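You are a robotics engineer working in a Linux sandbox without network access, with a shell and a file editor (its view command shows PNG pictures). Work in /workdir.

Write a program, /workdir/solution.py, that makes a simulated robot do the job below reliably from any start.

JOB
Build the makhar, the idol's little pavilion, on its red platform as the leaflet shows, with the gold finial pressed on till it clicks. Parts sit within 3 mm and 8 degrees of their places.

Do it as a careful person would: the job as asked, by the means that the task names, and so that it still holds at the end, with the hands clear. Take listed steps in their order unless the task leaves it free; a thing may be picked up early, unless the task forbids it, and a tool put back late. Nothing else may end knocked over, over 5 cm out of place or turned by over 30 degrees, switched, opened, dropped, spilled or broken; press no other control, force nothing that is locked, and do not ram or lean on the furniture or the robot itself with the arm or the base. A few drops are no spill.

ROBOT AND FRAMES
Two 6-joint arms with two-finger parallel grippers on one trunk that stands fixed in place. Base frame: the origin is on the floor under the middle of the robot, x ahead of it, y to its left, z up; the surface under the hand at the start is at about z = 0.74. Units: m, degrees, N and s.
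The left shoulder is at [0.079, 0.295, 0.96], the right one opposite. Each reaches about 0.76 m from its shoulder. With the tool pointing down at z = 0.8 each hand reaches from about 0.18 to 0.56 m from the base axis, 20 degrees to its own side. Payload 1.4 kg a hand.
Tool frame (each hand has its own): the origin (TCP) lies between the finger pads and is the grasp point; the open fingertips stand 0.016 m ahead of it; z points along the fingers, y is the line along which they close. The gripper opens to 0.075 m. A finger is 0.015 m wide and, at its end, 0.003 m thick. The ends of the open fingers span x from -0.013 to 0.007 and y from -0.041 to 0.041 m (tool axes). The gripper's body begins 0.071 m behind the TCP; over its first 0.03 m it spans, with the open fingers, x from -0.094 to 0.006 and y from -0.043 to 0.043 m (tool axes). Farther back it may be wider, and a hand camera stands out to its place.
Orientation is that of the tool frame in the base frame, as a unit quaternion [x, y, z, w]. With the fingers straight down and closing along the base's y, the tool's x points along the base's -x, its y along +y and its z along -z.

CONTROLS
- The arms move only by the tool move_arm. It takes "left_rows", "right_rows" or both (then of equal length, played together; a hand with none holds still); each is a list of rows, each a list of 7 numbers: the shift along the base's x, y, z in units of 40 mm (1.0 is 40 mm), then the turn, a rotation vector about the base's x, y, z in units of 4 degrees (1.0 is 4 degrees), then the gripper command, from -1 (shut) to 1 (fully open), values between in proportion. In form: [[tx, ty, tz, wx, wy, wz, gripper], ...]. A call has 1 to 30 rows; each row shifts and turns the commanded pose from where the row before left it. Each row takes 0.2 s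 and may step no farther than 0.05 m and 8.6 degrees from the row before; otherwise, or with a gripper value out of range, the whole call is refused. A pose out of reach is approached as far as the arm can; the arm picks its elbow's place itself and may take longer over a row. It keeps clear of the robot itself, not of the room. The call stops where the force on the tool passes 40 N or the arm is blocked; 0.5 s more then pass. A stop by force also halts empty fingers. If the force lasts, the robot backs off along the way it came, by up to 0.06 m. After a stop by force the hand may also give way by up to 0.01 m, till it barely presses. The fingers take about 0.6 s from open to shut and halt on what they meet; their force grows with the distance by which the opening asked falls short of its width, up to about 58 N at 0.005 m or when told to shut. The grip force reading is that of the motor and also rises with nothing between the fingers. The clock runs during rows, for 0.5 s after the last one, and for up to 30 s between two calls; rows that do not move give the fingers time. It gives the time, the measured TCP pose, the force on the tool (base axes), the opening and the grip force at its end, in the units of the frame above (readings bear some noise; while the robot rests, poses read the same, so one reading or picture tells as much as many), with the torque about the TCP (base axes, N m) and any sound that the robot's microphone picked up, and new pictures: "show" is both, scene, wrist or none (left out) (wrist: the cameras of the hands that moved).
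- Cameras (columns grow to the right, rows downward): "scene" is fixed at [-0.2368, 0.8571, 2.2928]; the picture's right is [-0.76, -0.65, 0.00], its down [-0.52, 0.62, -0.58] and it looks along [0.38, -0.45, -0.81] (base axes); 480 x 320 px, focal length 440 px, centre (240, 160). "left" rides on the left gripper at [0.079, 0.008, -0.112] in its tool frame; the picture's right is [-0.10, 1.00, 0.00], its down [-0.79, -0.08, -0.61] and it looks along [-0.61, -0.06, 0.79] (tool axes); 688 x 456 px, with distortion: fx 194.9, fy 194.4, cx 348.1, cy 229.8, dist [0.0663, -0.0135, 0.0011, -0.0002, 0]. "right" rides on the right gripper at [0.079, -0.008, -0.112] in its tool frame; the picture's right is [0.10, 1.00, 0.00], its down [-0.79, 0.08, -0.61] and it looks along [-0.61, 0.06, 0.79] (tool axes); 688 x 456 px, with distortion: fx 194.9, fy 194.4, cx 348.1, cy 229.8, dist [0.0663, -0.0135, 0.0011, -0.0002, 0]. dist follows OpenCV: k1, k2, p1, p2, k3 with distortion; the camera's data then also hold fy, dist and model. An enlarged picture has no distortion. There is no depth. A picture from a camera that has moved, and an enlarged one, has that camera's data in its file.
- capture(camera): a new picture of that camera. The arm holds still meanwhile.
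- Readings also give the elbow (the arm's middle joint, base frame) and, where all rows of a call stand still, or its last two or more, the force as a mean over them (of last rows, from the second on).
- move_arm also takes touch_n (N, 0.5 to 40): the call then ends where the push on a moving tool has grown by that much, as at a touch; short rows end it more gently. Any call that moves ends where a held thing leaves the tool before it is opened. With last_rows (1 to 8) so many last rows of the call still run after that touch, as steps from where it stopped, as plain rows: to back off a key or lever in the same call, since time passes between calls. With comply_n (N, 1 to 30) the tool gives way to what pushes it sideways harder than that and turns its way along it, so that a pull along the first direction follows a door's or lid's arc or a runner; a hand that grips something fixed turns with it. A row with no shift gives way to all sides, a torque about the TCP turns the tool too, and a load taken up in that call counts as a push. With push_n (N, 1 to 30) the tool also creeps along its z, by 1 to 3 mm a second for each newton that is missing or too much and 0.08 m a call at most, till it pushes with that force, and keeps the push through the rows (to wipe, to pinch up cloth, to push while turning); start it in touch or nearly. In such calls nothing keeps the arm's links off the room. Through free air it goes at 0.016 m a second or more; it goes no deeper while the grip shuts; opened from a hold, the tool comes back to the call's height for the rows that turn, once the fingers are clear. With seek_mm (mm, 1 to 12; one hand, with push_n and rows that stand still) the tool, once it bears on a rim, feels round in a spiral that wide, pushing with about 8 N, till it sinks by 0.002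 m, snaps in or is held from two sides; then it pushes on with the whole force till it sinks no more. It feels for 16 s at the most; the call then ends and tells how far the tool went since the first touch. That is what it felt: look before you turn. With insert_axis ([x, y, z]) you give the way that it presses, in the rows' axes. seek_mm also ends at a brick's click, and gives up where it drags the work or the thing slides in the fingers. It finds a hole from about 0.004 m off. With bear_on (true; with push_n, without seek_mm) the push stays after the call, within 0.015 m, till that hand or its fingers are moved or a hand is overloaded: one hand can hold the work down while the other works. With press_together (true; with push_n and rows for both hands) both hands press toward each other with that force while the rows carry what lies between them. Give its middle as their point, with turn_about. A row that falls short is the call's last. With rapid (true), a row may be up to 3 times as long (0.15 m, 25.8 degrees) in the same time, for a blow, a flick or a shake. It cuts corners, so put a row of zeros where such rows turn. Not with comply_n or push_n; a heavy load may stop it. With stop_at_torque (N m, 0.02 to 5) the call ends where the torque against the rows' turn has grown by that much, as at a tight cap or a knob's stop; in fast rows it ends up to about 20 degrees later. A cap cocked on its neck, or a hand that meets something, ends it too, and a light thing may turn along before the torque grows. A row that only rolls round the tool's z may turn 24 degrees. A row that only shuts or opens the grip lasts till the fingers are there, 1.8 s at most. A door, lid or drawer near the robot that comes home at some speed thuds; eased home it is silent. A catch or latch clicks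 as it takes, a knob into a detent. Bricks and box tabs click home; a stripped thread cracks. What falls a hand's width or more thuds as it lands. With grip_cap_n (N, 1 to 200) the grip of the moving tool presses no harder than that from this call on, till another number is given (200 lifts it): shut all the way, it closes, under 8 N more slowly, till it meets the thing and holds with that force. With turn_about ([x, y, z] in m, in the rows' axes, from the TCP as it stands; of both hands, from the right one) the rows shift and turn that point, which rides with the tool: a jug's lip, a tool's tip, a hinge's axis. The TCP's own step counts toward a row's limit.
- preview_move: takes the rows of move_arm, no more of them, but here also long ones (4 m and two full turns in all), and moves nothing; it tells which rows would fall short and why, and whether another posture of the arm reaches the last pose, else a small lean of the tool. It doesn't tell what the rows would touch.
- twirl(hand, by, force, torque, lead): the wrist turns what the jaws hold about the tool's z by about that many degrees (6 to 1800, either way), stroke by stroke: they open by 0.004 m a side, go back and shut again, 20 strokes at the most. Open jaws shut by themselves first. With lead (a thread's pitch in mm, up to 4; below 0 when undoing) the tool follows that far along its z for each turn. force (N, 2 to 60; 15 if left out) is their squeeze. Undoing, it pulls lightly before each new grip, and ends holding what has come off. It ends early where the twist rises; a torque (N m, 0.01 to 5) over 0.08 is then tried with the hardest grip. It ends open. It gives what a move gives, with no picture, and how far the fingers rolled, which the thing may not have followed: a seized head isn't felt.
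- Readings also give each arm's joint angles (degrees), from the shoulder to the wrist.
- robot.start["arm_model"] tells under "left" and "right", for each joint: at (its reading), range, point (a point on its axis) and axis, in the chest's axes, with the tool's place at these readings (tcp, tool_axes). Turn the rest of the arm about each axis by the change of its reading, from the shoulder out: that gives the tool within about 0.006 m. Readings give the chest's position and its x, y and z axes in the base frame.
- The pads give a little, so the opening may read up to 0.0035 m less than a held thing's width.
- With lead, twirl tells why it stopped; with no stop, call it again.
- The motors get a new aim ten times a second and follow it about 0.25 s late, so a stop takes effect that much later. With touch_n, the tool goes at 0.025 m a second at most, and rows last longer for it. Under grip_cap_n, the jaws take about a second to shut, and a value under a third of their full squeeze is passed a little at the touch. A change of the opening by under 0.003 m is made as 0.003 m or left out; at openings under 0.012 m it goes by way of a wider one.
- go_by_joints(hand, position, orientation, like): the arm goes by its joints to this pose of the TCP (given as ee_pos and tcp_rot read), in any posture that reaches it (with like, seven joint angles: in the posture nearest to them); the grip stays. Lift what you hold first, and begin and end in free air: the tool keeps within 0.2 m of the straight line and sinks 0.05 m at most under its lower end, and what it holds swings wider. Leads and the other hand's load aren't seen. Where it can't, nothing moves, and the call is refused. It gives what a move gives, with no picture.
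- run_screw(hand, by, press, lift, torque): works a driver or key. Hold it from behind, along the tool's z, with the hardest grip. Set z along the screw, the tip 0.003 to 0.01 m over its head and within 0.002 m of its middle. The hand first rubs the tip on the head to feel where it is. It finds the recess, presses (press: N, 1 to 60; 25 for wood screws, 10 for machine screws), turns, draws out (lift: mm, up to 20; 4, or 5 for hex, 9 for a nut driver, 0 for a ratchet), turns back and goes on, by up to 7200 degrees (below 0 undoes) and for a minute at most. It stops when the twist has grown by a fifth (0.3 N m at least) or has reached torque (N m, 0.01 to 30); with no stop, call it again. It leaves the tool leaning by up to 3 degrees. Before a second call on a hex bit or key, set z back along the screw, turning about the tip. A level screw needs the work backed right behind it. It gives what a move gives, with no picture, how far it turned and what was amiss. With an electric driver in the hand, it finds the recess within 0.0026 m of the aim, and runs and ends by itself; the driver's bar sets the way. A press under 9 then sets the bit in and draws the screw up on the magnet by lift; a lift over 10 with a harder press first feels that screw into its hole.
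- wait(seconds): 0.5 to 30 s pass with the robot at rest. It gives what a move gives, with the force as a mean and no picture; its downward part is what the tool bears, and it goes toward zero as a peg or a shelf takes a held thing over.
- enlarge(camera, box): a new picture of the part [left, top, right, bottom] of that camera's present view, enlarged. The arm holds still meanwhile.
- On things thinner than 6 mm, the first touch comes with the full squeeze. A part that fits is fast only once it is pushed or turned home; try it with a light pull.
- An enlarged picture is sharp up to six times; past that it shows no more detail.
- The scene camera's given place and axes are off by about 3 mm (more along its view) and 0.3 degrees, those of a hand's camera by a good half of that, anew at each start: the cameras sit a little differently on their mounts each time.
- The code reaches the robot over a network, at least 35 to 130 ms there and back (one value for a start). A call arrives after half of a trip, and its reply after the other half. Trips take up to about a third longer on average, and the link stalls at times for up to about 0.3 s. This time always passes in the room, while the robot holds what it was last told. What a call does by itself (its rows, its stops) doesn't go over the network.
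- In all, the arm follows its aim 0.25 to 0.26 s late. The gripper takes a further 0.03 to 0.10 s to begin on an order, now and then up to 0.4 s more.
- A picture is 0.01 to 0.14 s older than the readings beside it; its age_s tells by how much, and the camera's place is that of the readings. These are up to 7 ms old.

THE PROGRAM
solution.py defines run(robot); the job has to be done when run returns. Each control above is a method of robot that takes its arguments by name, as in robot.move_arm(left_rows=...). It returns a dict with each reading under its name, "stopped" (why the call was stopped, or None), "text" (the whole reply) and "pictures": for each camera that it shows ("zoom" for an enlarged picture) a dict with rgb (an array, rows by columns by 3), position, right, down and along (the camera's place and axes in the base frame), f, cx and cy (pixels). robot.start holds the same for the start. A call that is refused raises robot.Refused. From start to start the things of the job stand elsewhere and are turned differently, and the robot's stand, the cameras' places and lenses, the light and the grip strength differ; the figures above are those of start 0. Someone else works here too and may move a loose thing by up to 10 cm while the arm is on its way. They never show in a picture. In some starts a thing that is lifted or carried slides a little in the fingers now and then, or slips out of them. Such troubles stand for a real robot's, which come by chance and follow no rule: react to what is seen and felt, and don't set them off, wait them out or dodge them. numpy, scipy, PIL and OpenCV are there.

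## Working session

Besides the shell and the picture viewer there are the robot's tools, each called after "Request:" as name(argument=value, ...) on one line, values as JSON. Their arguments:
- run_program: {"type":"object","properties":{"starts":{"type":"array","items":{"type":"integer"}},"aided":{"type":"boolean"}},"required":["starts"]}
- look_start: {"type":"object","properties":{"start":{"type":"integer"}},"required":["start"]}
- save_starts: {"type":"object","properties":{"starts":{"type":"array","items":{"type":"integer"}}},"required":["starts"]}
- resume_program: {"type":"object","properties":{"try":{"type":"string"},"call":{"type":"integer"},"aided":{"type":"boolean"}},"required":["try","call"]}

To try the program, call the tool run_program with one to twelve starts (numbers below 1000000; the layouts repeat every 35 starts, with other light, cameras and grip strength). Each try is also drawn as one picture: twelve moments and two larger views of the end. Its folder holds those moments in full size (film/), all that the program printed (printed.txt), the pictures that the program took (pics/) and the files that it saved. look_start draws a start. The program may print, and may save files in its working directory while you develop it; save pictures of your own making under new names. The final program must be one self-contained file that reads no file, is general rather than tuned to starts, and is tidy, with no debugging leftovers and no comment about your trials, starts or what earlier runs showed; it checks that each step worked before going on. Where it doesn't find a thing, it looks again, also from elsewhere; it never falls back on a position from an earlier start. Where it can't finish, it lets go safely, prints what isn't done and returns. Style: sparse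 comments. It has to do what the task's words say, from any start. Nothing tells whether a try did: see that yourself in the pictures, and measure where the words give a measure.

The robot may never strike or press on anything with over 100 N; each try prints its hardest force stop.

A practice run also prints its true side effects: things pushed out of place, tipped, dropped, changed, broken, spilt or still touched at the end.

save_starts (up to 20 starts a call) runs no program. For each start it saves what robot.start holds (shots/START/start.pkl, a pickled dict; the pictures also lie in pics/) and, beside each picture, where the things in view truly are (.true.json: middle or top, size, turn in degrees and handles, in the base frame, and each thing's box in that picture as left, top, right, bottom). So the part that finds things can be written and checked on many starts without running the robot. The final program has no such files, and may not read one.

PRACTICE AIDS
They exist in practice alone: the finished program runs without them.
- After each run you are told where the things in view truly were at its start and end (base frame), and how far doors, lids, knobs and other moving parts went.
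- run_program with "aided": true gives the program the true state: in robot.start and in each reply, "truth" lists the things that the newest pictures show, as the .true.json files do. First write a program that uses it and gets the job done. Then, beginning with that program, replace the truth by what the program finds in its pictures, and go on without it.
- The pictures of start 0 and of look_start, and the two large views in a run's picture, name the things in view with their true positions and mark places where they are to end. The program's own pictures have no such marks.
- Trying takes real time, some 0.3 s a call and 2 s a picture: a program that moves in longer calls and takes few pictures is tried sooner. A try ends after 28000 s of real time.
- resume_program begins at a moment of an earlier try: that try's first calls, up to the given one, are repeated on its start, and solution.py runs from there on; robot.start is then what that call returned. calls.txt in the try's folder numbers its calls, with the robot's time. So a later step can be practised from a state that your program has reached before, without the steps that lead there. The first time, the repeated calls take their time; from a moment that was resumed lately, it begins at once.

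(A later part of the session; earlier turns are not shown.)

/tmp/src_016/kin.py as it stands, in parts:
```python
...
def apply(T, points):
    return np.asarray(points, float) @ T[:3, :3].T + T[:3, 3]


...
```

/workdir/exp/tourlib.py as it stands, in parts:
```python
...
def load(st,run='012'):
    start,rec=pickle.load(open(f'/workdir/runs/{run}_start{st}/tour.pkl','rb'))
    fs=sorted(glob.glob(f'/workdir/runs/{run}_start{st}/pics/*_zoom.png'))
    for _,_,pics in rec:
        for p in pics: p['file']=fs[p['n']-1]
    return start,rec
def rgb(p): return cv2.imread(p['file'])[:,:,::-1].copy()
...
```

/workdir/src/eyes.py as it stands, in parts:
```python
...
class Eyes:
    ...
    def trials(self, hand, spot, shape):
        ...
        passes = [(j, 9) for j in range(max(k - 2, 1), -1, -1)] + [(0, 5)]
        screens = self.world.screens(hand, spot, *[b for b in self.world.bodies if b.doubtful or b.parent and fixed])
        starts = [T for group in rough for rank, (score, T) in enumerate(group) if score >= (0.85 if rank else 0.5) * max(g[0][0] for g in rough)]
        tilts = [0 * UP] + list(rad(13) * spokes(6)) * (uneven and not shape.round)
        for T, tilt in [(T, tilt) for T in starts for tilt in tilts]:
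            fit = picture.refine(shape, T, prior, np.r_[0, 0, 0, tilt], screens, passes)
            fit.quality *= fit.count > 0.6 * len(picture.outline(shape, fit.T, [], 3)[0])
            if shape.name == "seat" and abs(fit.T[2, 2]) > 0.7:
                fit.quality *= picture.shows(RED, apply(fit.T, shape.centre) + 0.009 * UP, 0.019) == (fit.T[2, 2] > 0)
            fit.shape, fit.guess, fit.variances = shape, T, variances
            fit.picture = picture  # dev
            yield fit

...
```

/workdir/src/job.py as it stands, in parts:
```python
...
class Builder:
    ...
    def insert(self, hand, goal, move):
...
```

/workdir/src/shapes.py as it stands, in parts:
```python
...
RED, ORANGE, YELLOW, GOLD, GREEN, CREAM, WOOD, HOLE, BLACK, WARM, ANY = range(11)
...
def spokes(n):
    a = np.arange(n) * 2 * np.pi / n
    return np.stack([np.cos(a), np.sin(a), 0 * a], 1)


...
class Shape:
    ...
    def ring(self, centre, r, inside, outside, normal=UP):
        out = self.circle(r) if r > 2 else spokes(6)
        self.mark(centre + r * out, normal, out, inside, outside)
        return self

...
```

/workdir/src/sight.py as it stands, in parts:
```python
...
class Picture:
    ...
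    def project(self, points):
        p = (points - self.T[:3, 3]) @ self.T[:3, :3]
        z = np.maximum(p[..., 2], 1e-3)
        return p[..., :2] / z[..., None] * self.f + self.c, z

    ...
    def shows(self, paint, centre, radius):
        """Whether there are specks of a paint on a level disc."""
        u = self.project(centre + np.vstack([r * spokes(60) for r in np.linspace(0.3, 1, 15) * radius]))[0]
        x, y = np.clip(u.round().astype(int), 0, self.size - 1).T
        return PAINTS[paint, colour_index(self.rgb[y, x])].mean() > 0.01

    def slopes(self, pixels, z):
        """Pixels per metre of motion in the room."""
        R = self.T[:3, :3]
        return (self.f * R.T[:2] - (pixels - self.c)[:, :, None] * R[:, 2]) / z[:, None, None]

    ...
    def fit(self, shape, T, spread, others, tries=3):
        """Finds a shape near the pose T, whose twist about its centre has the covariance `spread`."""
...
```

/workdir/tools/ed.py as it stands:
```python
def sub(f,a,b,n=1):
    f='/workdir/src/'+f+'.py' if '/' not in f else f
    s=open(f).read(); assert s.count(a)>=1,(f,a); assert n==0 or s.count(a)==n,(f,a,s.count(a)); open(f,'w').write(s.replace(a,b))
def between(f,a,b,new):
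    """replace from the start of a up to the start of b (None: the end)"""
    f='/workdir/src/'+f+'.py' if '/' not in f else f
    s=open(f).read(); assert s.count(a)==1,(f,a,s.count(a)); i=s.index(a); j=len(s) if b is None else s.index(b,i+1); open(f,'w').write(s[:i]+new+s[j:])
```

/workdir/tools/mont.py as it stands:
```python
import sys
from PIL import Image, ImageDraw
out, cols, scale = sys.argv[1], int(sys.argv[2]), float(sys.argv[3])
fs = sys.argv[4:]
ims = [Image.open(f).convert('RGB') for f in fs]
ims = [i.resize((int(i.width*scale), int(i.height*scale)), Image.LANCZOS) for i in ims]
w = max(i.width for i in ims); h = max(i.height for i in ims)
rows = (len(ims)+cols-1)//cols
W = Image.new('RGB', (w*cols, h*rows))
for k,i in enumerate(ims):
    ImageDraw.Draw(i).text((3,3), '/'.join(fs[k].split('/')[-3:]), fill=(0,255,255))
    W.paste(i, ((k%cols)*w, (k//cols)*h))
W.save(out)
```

```bash
cd /workdir; cat src/sight.py; grep -h "seat" /tmp/s0/out.txt /tmp/s5/out.txt /tmp/s12/out.txt| head -20
```

```text
from shapes import *
import cv2

cv2.setNumThreads(1)


def paint_table():
    """How well each of 64 x 64 x 64 colours suits each paint."""
    colours = (np.stack(grid(*[np.arange(64)] * 3), -1)[:, None] * 4 + 2) / 255
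    h, s, v = cv2.cvtColor(colours.astype(np.float32), cv2.COLOR_RGB2HSV)[:, 0].T
    h = np.where(h > 270, h - 360, h)

    def hue(a, b, c, d):
        return ramp(h, a, b) * ramp(h, d, c) * ramp(v, 0.04, 0.12)

    glare = 0.25 * ramp(v, 0.93, 1.0)
    table = np.ones((ANY + 1, len(h)), np.float32)
    table[RED] = hue(-35, -20, 8, 17) * ramp(s, 0.2, 0.38)
    table[ORANGE] = hue(5, 12, 28, 38) * ramp(s + glare, 0.45, 0.65)
    table[YELLOW] = hue(26, 36, 62, 75) * ramp(s + glare + 0.012 * np.clip(h - 38, 0, 10), 0.5, 0.72)
    table[GOLD] = hue(22, 32, 60, 72) * ramp(s + glare, 0.45, 0.68)
    table[GREEN] = hue(70, 95, 170, 190) * ramp(s, 0.18, 0.35)
    table[CREAM] = ramp(s, 0.55, 0.35) * ramp(v, 0.2, 0.35)
    table[WOOD] = hue(15, 25, 50, 62) * ramp(s + s * glare, 0.18, 0.36) * ramp(s, 0.85, 0.68)
    table[BLACK] = ramp(s, 0.45, 0.3) * ramp(v, 0.55, 0.4)
    table[WARM] = table[:GOLD].max(0)
    return table


PAINTS = paint_table()
OPPONENT = np.array([[0.2, 0.2, 0.2], [0.7, -0.7, 0], [0.35, 0.35, -0.7]], np.float32).T


def colour_index(rgb):
    c = rgb.astype(np.int32) >> 2
    return c[..., 0] << 12 | c[..., 1] << 6 | c[..., 2]


def tone(rgb):
    return np.log(rgb.astype(np.float32) + 20) @ OPPONENT


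def suits(inside, outside, inner, outer):
    """How well the colours on both sides of an edge agree with its paints."""
    a, b = PAINTS[inside, inner], PAINTS[outside, outer]
    a = a * np.where(inside == HOLE, 1 - 0.6 * PAINTS[outside, inner], 1)
    b = b * np.where((outside == ANY) & (inside != CREAM), 1 - 0.7 * PAINTS[inside, outer], 1)
    return (0.08 + 0.92 * a) * (0.15 + 0.85 * b)


def first_hit(eye, rays, things):
    """Distance along unit rays to the first solid of `things` (shape, pose), and its paint."""
    depth, paint = np.full(len(rays), np.inf), np.full(len(rays), ANY)
    for shape, T in things:
        to = apply(T, shape.centre) - eye
        ahead = rays @ to
        near = np.flatnonzero((to @ to - ahead ** 2 < shape.radius ** 2) & (ahead > -shape.radius))
        if not len(near):
            continue
        origin, local = (eye - T[:3, 3]) @ T[:3, :3], rays[near] @ T[:3, :3]
        for solid in shape.solids:
            slope = solid.planes[:, :3] @ local.T + 1e-12
            t = -(solid.planes[:, :3] @ origin + solid.planes[:, 3])[:, None] / slope
            enter, leave = np.where(slope < 0, t, 0).max(0), np.where(slope > 0, t, 9).min(0)
            hit = (enter < leave) & (enter < depth[near])
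            depth[near[hit]], paint[near[hit]] = enter[hit], solid.paint
    return depth, paint


def moved(T, centre, d):
    R = rotation(d[3:6])
    return pose(centre + d[:3] + R @ (T[:3, 3] - centre), R @ T[:3, :3])


def difference(T, centre, T2):
    """The twist about `centre` that takes T to T2."""
    D = T2 @ inv(T)
    return np.r_[apply(D, centre) - centre, rotvec(D[:3, :3])]


def camera_pose(data):
    return pose(data["position"], rotation(rotvec(np.stack([data["right"], data["down"], data["along"]], 1))))


class Fit:
    def __init__(self, T, info=None, quality=0.0, count=0, surprise=0.0):
        self.T, self.info, self.quality, self.count, self.surprise = T, info, quality, count, surprise


class Picture:
    def __init__(self, data, T, gains=(1, 1, 1)):
        self.rgb = cv2.transform(np.ascontiguousarray(data["rgb"]), np.diag(gains).astype(float))
        self.T, self.f, self.c = T, data["f"], np.array([data["cx"], data["cy"]]) - 0.5
        self.size = np.array(self.rgb.shape[1::-1])
        self.levels, self.coarse = {}, {}

    def level(self, k):
        if k not in self.levels:
            self.levels[k] = cv2.pyrDown(self.level(k - 1)) if k else self.rgb
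        return self.levels[k]

    def project(self, points):
        p = (points - self.T[:3, 3]) @ self.T[:3, :3]
        z = np.maximum(p[..., 2], 1e-3)
        return p[..., :2] / z[..., None] * self.f + self.c, z

    def rays(self, pixels):
        xy = (np.asarray(pixels, float) - self.c) / self.f
        return unit(np.concatenate([xy, np.ones_like(xy[..., :1])], -1) @ self.T[:3, :3].T)

    def on_plane(self, pixels, z):
        rays = self.rays(pixels)
        return self.T[:3, 3] + rays * (z - self.T[2, 3]) / np.minimum(rays[..., 2:], -1e-3)

    def shows(self, paint, centre, radius):
        """Whether there are specks of a paint on a level disc."""
        u = self.project(centre + np.vstack([r * spokes(60) for r in np.linspace(0.3, 1, 15) * radius]))[0]
        x, y = np.clip(u.round().astype(int), 0, self.size - 1).T
        return PAINTS[paint, colour_index(self.rgb[y, x])].mean() > 0.01

    def slopes(self, pixels, z):
        """Pixels per metre of motion in the room."""
        R = self.T[:3, :3]
        return (self.f * R.T[:2] - (pixels - self.c)[:, :, None] * R[:, 2]) / z[:, None, None]

    def outline(self, shape, T, others, spacing=4, most=300):
        """Visible edge samples: point, pixel, normal in the picture, paint inside, paint outside."""
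        eye = self.T[:3, 3]
        e = shape.edges(apply(inv(T), eye))
        points = apply(T, e[:, :3])
        u, z = self.project(points)
        keep = (z > 0.03) & (u > 4).all(1) & (u < self.size - 5).all(1)
        e, points, u, z = e[keep], points[keep], u[keep], z[keep]
        S = self.slopes(u, z) @ T[:3, :3]
        n = unit((S @ e[:, 3:6, None])[:, ::-1, 0] * [1, -1])
        n *= np.sign((n * (S @ e[:, 6:9, None])[:, :, 0]).sum(1, keepdims=True))
        cell = (u // spacing) @ [8, 8000] + (np.arctan2(n[:, 1], n[:, 0]) + 3.5) // 0.9
        keep = np.unique(cell, return_index=True)[1]
        keep = keep[np.linspace(0, len(keep) - 1, min(len(keep), 2 * most)).astype(int)]
        inside, outside, points, u, n = e[keep, 9].astype(int), e[keep, 10].astype(int), points[keep], u[keep], n[keep]
        depth, paint = first_hit(eye, self.rays(u + 2.0 * n * (outside == ANY)[:, None]), [(shape, T)] + others)
        far = norm(points - eye, axis=1)
        keep = np.flatnonzero((depth > far - 0.0025) & ((paint != inside) | (outside != ANY)))
        keep = keep[np.linspace(0, len(keep) - 1, min(len(keep), most)).astype(int)]
        return points[keep], u[keep], n[keep], inside[keep], outside[keep]

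    def agreement(self, outline, pixels, k):
        """How well the k times halved picture shows an outline at each of many places (sample, place, xy)."""
        _, _, n, inside, outside = outline
        if k not in self.coarse:
            image = cv2.copyMakeBorder(self.level(k), 1, 1, 1, 1, cv2.BORDER_CONSTANT)
            self.coarse[k] = colour_index(image).ravel(), tone(image).reshape(-1, 3), np.array(image.shape[1::-1])
        index, tones, size = self.coarse[k]
        a, b = (np.clip((pixels / 2 ** k + way * n[:, None] + 1.5).astype(int), 0, size - 1) @ [1, size[0]] for way in (-1.3, 1.3))
        step = np.sqrt(np.square(np.take(tones, a, 0) - np.take(tones, b, 0)) @ np.ones(3, np.float32))
        return (step / (step + 0.12) * suits(inside[:, None], outside[:, None], index[a], index[b]) * (index[b] > 0)).mean(0)

    def shifts(self, outline, spread, k, count):
        """The best shifts of a whole outline in the picture."""
        outline = [v[::1 + len(v) // 90] for v in outline]
        reach = np.ceil(np.minimum(3.3 * np.sqrt(np.diag(spread)) / 2 ** k + 1, 30))
        off = np.stack(np.meshgrid(*[np.arange(-r, r + 1) for r in reach]), -1) * 2 ** k
        score = self.agreement(outline, outline[1][:, None] + off.reshape(-1, 2), k).reshape(off.shape[:2])
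        score *= np.exp(-0.02 * (off @ np.linalg.inv(spread + 4 ** k * np.eye(2)) * off).sum(-1))
        peaks = (score >= cv2.dilate(score, np.ones((5, 5)))) & (score > 0.75 * score.max())
        return off[peaks][np.argsort(-score[peaks])[:count]]

    def sweep(self, shape, T, k):
        """The best level shift of a pose: its score and the shifted pose."""
        outline = self.outline(shape, T, [], 2 ** k, 70)
        if len(outline[0]) < 12:
            return 0, T
        off = np.stack(grid(*[np.arange(-6, 7) * shape.radius / 14] * 2, 0), 1)
        score = self.agreement(outline, self.project(outline[0][:, None] + off)[0], k)
        return score.max(), shifted(T, off[score.argmax()])

    def crossings(self, outline, k, reach):
        """The three likeliest edge positions along each normal, in pixels, and their scores."""
        _, u, n, inside, outside = outline
        steps = np.r_[-reach - 6:reach + 4]
        line = u[:, None] / 2 ** k + n[:, None] * steps[:, None]
        across = (n[:, ::-1] * [1, -1])[:, None]
        rgb = sum(cv2.remap(self.level(k), (line + s * across).astype(np.float32), None, cv2.INTER_LINEAR,
                            borderMode=cv2.BORDER_REPLICATE).astype(np.float32) for s in (-1, 0, 1)) / 3
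        slope = norm((rgb[:, 7:-2] - rgb[:, 5:-4]) @ OPPONENT, axis=2)
        index, tones = colour_index(rgb), tone(rgb)
        step = norm(tones[:, 7:-2] - tones[:, 5:-4], axis=2)
        # a rim mirrors its surroundings, so the paint may show only a little farther in
        near, deep = (suits(inside[:, None], outside[:, None], inner, index[:, 8:-1]) for inner in (index[:, 4:-5], index[:, :-9]))
        score = step ** 2 / (step ** 2 + 0.05 ** 2) * np.maximum(near, 0.6 * deep * (outside == ANY)[:, None])
        score *= np.sqrt(slope / (cv2.dilate(slope, np.ones((1, 9))) + 1e-6))
        left, mid, right = slope[:, :-2], slope[:, 1:-1], slope[:, 2:]
        score = score[:, 1:-1] * ((mid >= left) & (mid > right))
        place = steps[7:-4] + np.clip(0.5 * (right - left) / (2 * mid - left - right + 1e-6), -0.5, 0.5)
        best = np.argsort(-score, axis=1)[:, :3]
        return np.take_along_axis(place, best, 1) * 2 ** k, np.take_along_axis(score, best, 1)

    def refine(self, shape, T0, prior, d, others, passes):
        """Fits a shape's edges. `prior` is the information about its twist d from the pose T0."""
        centre = apply(T0, shape.centre)
        for k, reach in passes:
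            outline = points, u, n, _, outside = self.outline(shape, moved(T0, centre, d), others, 3 + 2 * k, 140 if k else 300)
            if len(u) < 12:
                return Fit(T0)
            place, score = self.crossings(outline, k, reach)
            along = (n[:, None] @ self.slopes(*self.project(points)))[:, 0]
            # the whole silhouette, and each stretch of it, may lie a little off the model
            stretch = ((points - centre) / shape.radius * 1.2).round() @ [16, 128, 1024] + (np.arctan2(*n.T) * 4 / np.pi).round() % 8
            J = np.hstack([along, np.cross(points - centre - d[:3], along), (outside == ANY)[:, None], stretch[:, None] == np.unique(stretch)])
            weight = np.eye(J.shape[1]) / (0.2 ** 2 + (0.1 * MM * norm(along, axis=1).mean()) ** 2)
            weight[:6, :6], weight[6, 6] = prior, weight[6, 6] / 2
            d = start = np.pad(d[:6], (0, J.shape[1] - 6))
            for sigma in np.geomspace(reach / 2.5, 0.7, 7) * 2 ** k:
                gap = place - (J @ (d - start))[:, None]
                w = score * np.exp(-0.5 * (gap / sigma) ** 2)
                w /= (w.sum(1, keepdims=True) + 0.15) * sigma ** 2
                info = (J.T * w.sum(1)) @ J + weight
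                d = d + np.linalg.solve(info, J.T @ (w * gap).sum(1) - weight @ d)
        gap = place - (J @ (d - start))[:, None]
        match = (np.minimum(2.5 * score, 1) * np.exp(-0.5 * (gap / 2 ** k / 1.2) ** 2)).max(1)
        info = info[:6, :6] - info[:6, 6:] @ np.linalg.solve(info[6:, 6:], info[6:, :6])
        alone = np.linalg.solve(info - 0.7 * prior, info @ d[:6])
        fit = Fit(moved(T0, centre, alone), info - prior, match.mean(), len(u), d[:6] @ prior @ d[:6])
        fit.detail = (outline, place, score, gap, match, d[6])  # dev
        return fit

    def fit(self, shape, T, spread, others, tries=3):
        """Finds a shape near the pose T, whose twist about its centre has the covariance `spread`."""
        outline = self.outline(shape, T, others)
        if len(outline[0]) < 12:
            return Fit(T)
        points, u = outline[:2]
        S = self.slopes(*self.project(points))
        J = np.concatenate([S, np.cross((points - apply(T, shape.centre))[:, None], S)], 2)
        mean = J.mean(0)
        shift = mean @ spread @ mean.T
        warp = np.sqrt(((J - mean) @ spread * (J - mean)).sum((1, 2)).max())
        width = np.sqrt(np.linalg.eigvalsh(shift)[1])
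        finest = max(0, int(np.log2(max(np.ptp(u, axis=0).max(), 1) / 14)))
        k = min(int(np.ceil(np.log2(max(width / 6, warp / 3, 1)))), finest, 4)
        prior = np.linalg.inv(spread + 1e-10 * np.eye(6))
        starts = [np.zeros(6)]
        if width > 2.5:
            gain = spread @ mean.T @ np.linalg.inv(shift + 0.25 * 4 ** k * np.eye(2))
            starts = [gain @ s for s in self.shifts(outline, shift, k, tries)] or starts
        coarse = min(int(np.ceil(np.log2(max(warp / 4, 2 ** k / 3, 1)))), finest, 3)
        passes = [(j, 9) for j in range(coarse, 0, -1)] + [(0, 9)] + [(0, 5)] * int(width + warp > 2.5)
        fits = [self.refine(shape, T, prior, d, others, passes) for d in starts]
        return max(fits, key=lambda f: f.quality - 0.003 * f.surprise)
22 IDENT left [0.32 0.24 0.77] seat n 137 q 0.79 s 1 tilt 180 {'seat': 0.79} #18
23 IDENT left [0.47 0.48 0.75] corner dome n 78 q 0.66 s 0 tilt 1 {'seat': 0.55, 'corner dome': 0.66, 'finial': 0.8} #19
55 LOOK left seat share 1.00 n 142 q 0.78 s 1 [-0.32  0.41  1.33  0.07  0.42  0.27]  #53
69 LOOK right seat share 1.00 n 100 q 0.76 s 1 [-0.13  0.22  0.49 -0.65 -0.28  0.  ]  #67
91 IDENT left [0.26 0.08 0.75] seat n 188 q 0.88 s 1 tilt 0 {'seat': 0.88} #8
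92 IDENT left [0.33 0.08 0.76] finial n 75 q 0.91 s 1 tilt 89 {'seat': 0.2, 'corner dome': 0.5, 'finial': 0.91} #9
100 LOOK right seat share 1.00 n 185 q 0.68 s 0 [-0.31  0.03  0.39  0.17  0.04 -0.01]  #17
135 LOOK left seat share 1.00 n 186 q 0.90 s 0 [-0.04 -0.1   0.    0.35 -0.23  0.07]  #51
21 IDENT left [0.41 0.19 0.77] seat n 135 q 0.82 s 0 tilt 180 {'seat': 0.82} #18
22 IDENT left [0.49 0.25 0.76] finial n 61 q 0.90 s 0 tilt 89 {'seat': 0.21, 'corner dome': 0.59, 'finial': 0.9} #19
23 IDENT left [0.48 0.34 0.75] corner dome n 68 q 0.74 s 0 tilt 1 {'seat': 0.24, 'corner dome': 0.74, 'finial': 0.83} #20
36 LOOK right seat share 1.00 n 135 q 0.85 s 1 [ 1.07 -0.14 -1.38 -0.3  -0.1  -0.13]  #35
49 LOOK left seat share 1.00 n 108 q 0.78 s 0 [-0.09 -0.15 -0.11  0.1   0.12  0.16]  #50
```

```bash
cd /workdir; python tools/mont.py /tmp/a.png 3 0.8 /tmp/s0/18.jpg /tmp/s12/18.jpg /tmp/s5/8.jpg; python - <<'E'
import json
for s in range(35):
    t=json.load(open(f'shots/{s}/pics/000_scene.true.json'))['things']
    for x in t:
        if x['name'].endswith('seat'): print(s,{k:v for k,v in x.items() if k not in('name','box','size')}); break
E
```

```text
0 {'centre': [0.322, 0.242, 0.761], 'yaw': -16.0, 'tilt': 0, 'foot_top_z': [0.752, 0.77]}
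1 {'centre': [0.309, 0.131, 0.761], 'yaw': 59.0, 'tilt': 0, 'foot_top_z': [0.752, 0.77]}
2 {'centre': [0.301, 0.184, 0.759], 'yaw': 50.0, 'tilt': 17, 'foot_top_z': [0.74, 0.779]}
3 {'centre': [0.32, 0.241, 0.761], 'yaw': 140.0, 'tilt': 0, 'foot_top_z': [0.752, 0.77]}
4 {'centre': [0.353, 0.09, 0.761], 'yaw': -90.0, 'tilt': 0, 'foot_top_z': [0.752, 0.77]}
5 {'centre': [0.278, 0.086, 0.761], 'yaw': -15.0, 'tilt': 0, 'foot_top_z': [0.752, 0.77]}
6 {'centre': [0.353, 0.14, 0.761], 'yaw': -90.0, 'tilt': 0, 'foot_top_z': [0.752, 0.77]}
7 {'centre': [0.278, 0.089, 0.761], 'yaw': -107.0, 'tilt': 0, 'foot_top_z': [0.752, 0.77]}
8 {'centre': [0.328, 0.291, 0.761], 'yaw': -136.0, 'tilt': 0, 'foot_top_z': [0.752, 0.77]}
9 {'centre': [0.355, 0.246, 0.76], 'yaw': 57.0, 'tilt': 19, 'foot_top_z': [0.74, 0.781]}
10 {'centre': [0.3, 0.133, 0.758], 'yaw': 0.0, 'tilt': 22, 'foot_top_z': [0.74, 0.777]}
11 {'centre': [0.353, 0.24, 0.761], 'yaw': -90.0, 'tilt': 0, 'foot_top_z': [0.752, 0.77]}
12 {'centre': [0.403, 0.19, 0.761], 'yaw': -90.0, 'tilt': 0, 'foot_top_z': [0.752, 0.77]}
13 {'centre': [0.353, 0.24, 0.761], 'yaw': -90.0, 'tilt': 0, 'foot_top_z': [0.752, 0.77]}
14 {'centre': [0.294, 0.188, 0.758], 'yaw': 58.0, 'tilt': 14, 'foot_top_z': [0.74, 0.775]}
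15 {'centre': [0.3, 0.199, 0.759], 'yaw': -68.0, 'tilt': 18, 'foot_top_z': [0.74, 0.778]}
16 {'centre': [0.393, 0.296, 0.761], 'yaw': 80.0, 'tilt': 0, 'foot_top_z': [0.752, 0.77]}
17 {'centre': [0.265, 0.091, 0.761], 'yaw': 62.0, 'tilt': 0, 'foot_top_z': [0.752, 0.77]}
18 {'centre': [0.303, 0.09, 0.761], 'yaw': -90.0, 'tilt': 0, 'foot_top_z': [0.752, 0.77]}
19 {'centre': [0.353, 0.09, 0.761], 'yaw': -90.0, 'tilt': 0, 'foot_top_z': [0.752, 0.77]}
20 {'centre': [0.403, 0.29, 0.761], 'yaw': -90.0, 'tilt': 0, 'foot_top_z': [0.752, 0.77]}
21 {'centre': [0.299, 0.144, 0.759], 'yaw': 32.0, 'tilt': 17, 'foot_top_z': [0.74, 0.778]}
22 {'centre': [0.353, 0.24, 0.761], 'yaw': -90.0, 'tilt': 0, 'foot_top_z': [0.752, 0.77]}
23 {'centre': [0.291, 0.199, 0.757], 'yaw': 29.0, 'tilt': 14, 'foot_top_z': [0.74, 0.774]}
24 {'centre': [0.353, 0.29, 0.761], 'yaw': -90.0, 'tilt': 0, 'foot_top_z': [0.752, 0.77]}
25 {'centre': [0.286, 0.396, 0.756], 'yaw': -69.0, 'tilt': 13, 'foot_top_z': [0.74, 0.773]}
26 {'centre': [0.331, 0.201, 0.761], 'yaw': 10.0, 'tilt': 0, 'foot_top_z': [0.752, 0.77]}
27 {'centre': [0.353, 0.29, 0.761], 'yaw': -90.0, 'tilt': 0, 'foot_top_z': [0.752, 0.77]}
28 {'centre': [0.353, 0.14, 0.761], 'yaw': -90.0, 'tilt': 0, 'foot_top_z': [0.752, 0.77]}
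29 {'centre': [0.303, 0.09, 0.761], 'yaw': -90.0, 'tilt': 0, 'foot_top_z': [0.752, 0.77]}
30 {'centre': [0.303, 0.09, 0.761], 'yaw': -90.0, 'tilt': 0, 'foot_top_z': [0.752, 0.77]}
31 {'centre': [0.353, 0.14, 0.761], 'yaw': -90.0, 'tilt': 0, 'foot_top_z': [0.752, 0.77]}
32 {'centre': [0.35, 0.198, 0.761], 'yaw': -90.0, 'tilt': 0, 'foot_top_z': [0.752, 0.77]}
33 {'centre': [0.403, 0.19, 0.761], 'yaw': -90.0, 'tilt': 0, 'foot_top_z': [0.752, 0.77]}
34 {'centre': [0.353, 0.09, 0.761], 'yaw': -90.0, 'tilt': 0, 'foot_top_z': [0.752, 0.77]}
```

View /tmp/a.png

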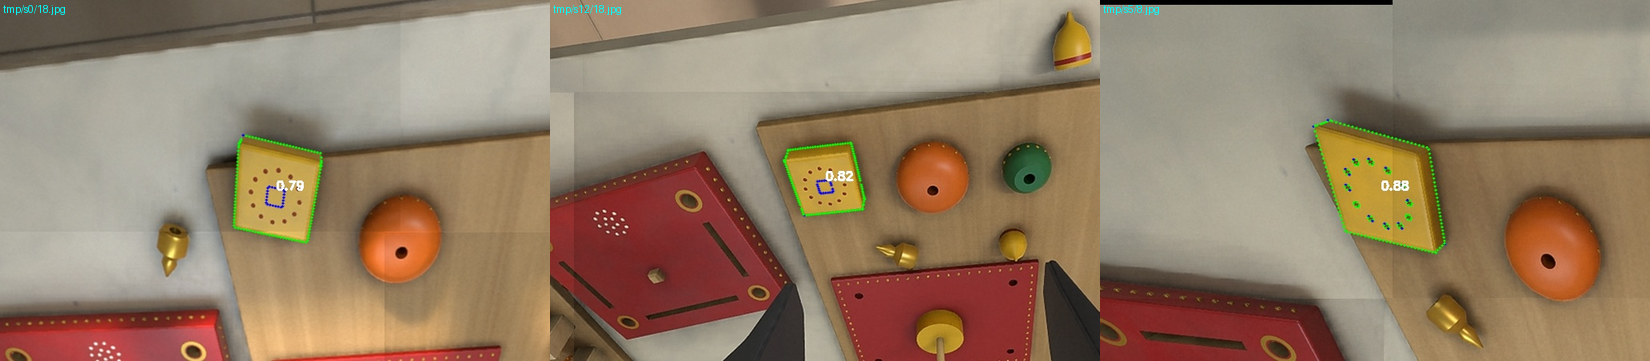

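```bash
cd /workdir; export OPENBLAS_NUM_THREADS=1; cat tools/ed.py; python - <<'E'
import sys; sys.path.insert(0,'tools')
from ed import *
between('sight','    def shows(self','    def slopes(','''    def speckled(self, centre, radius):
        """Whether there are reddish specks round a level ring."""
        u = self.project(centre + np.vstack([r * spokes(90) for r in np.linspace(0.8, 1.2, 9) * radius]))[0]
        x, y = np.clip(u.round().astype(int), 0, self.size - 1).T
        greenness = (self.rgb[y, x, 1] + 5.0) / (self.rgb[y, x, 0] + 5.0)
        return np.percentile(greenness, 4) < 0.9 * np.median(greenness)

''')
sub('eyes','picture.shows(RED, apply(fit.T, shape.centre) + 0.009 * UP, 0.019)','picture.speckled(apply(fit.T, shape.centre) + 0.009 * UP, 0.016)')
E
sed -n '/def speckled/,/def slopes/p' src/sight.py
(timeout 550 python exp/survey_off.py 0 5 9 10 > /tmp/p1.txt 2>&1 &) ; timeout 550 python exp/survey_off.py 12 19 20 31 32 > /tmp/p2.txt 2>&1; sleep 5; cat /tmp/p1.txt /tmp/p2.txt | grep -o "sea([^)]*)"
```

```text
def sub(f,a,b,n=1):
    f='/workdir/src/'+f+'.py' if '/' not in f else f
    s=open(f).read(); assert s.count(a)>=1,(f,a); assert n==0 or s.count(a)==n,(f,a,s.count(a)); open(f,'w').write(s.replace(a,b))
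def between(f,a,b,new):
    """replace from the start of a up to the start of b (None: the end)"""
    f='/workdir/src/'+f+'.py' if '/' not in f else f
    s=open(f).read(); assert s.count(a)==1,(f,a,s.count(a)); i=s.index(a); j=len(s) if b is None else s.index(b,i+1); open(f,'w').write(s[:i]+new+s[j:])
    def speckled(self, centre, radius):
        """Whether there are reddish specks round a level ring."""
        u = self.project(centre + np.vstack([r * spokes(90) for r in np.linspace(0.8, 1.2, 9) * radius]))[0]
        x, y = np.clip(u.round().astype(int), 0, self.size - 1).T
        greenness = (self.rgb[y, x, 1] + 5.0) / (self.rgb[y, x, 0] + 5.0)
        return np.percentile(greenness, 4) < 0.9 * np.median(greenness)

    def slopes(self, pixels, z):
sea(319,242,21 t0)
sea(269,82,20 t0)
sea(366,242,20 t19)
sea(293,124,18 t22)
sea(400,190,21 t0)
sea(353,92,20 t0)
sea(404,291,20 t0)
sea(354,142,21 t0)
sea(355,201,21 t0)
```

```bash
cd /workdir; cat solution.py; ls STOP 2>/dev/null; free -m; df -h /workdir | tail -1; du -sh runs
```

```text
import sys
sys.path.insert(0,'/workdir/exp')
import devrun
def run(robot):
    devrun.main(robot)
               total        used        free      shared  buff/cache   available
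Mem:            3987         378        3171          13         689        3608
Swap:              0           0           0
/dev/vda        252G  6.5G   75G   8% /
4.2G	runs
```

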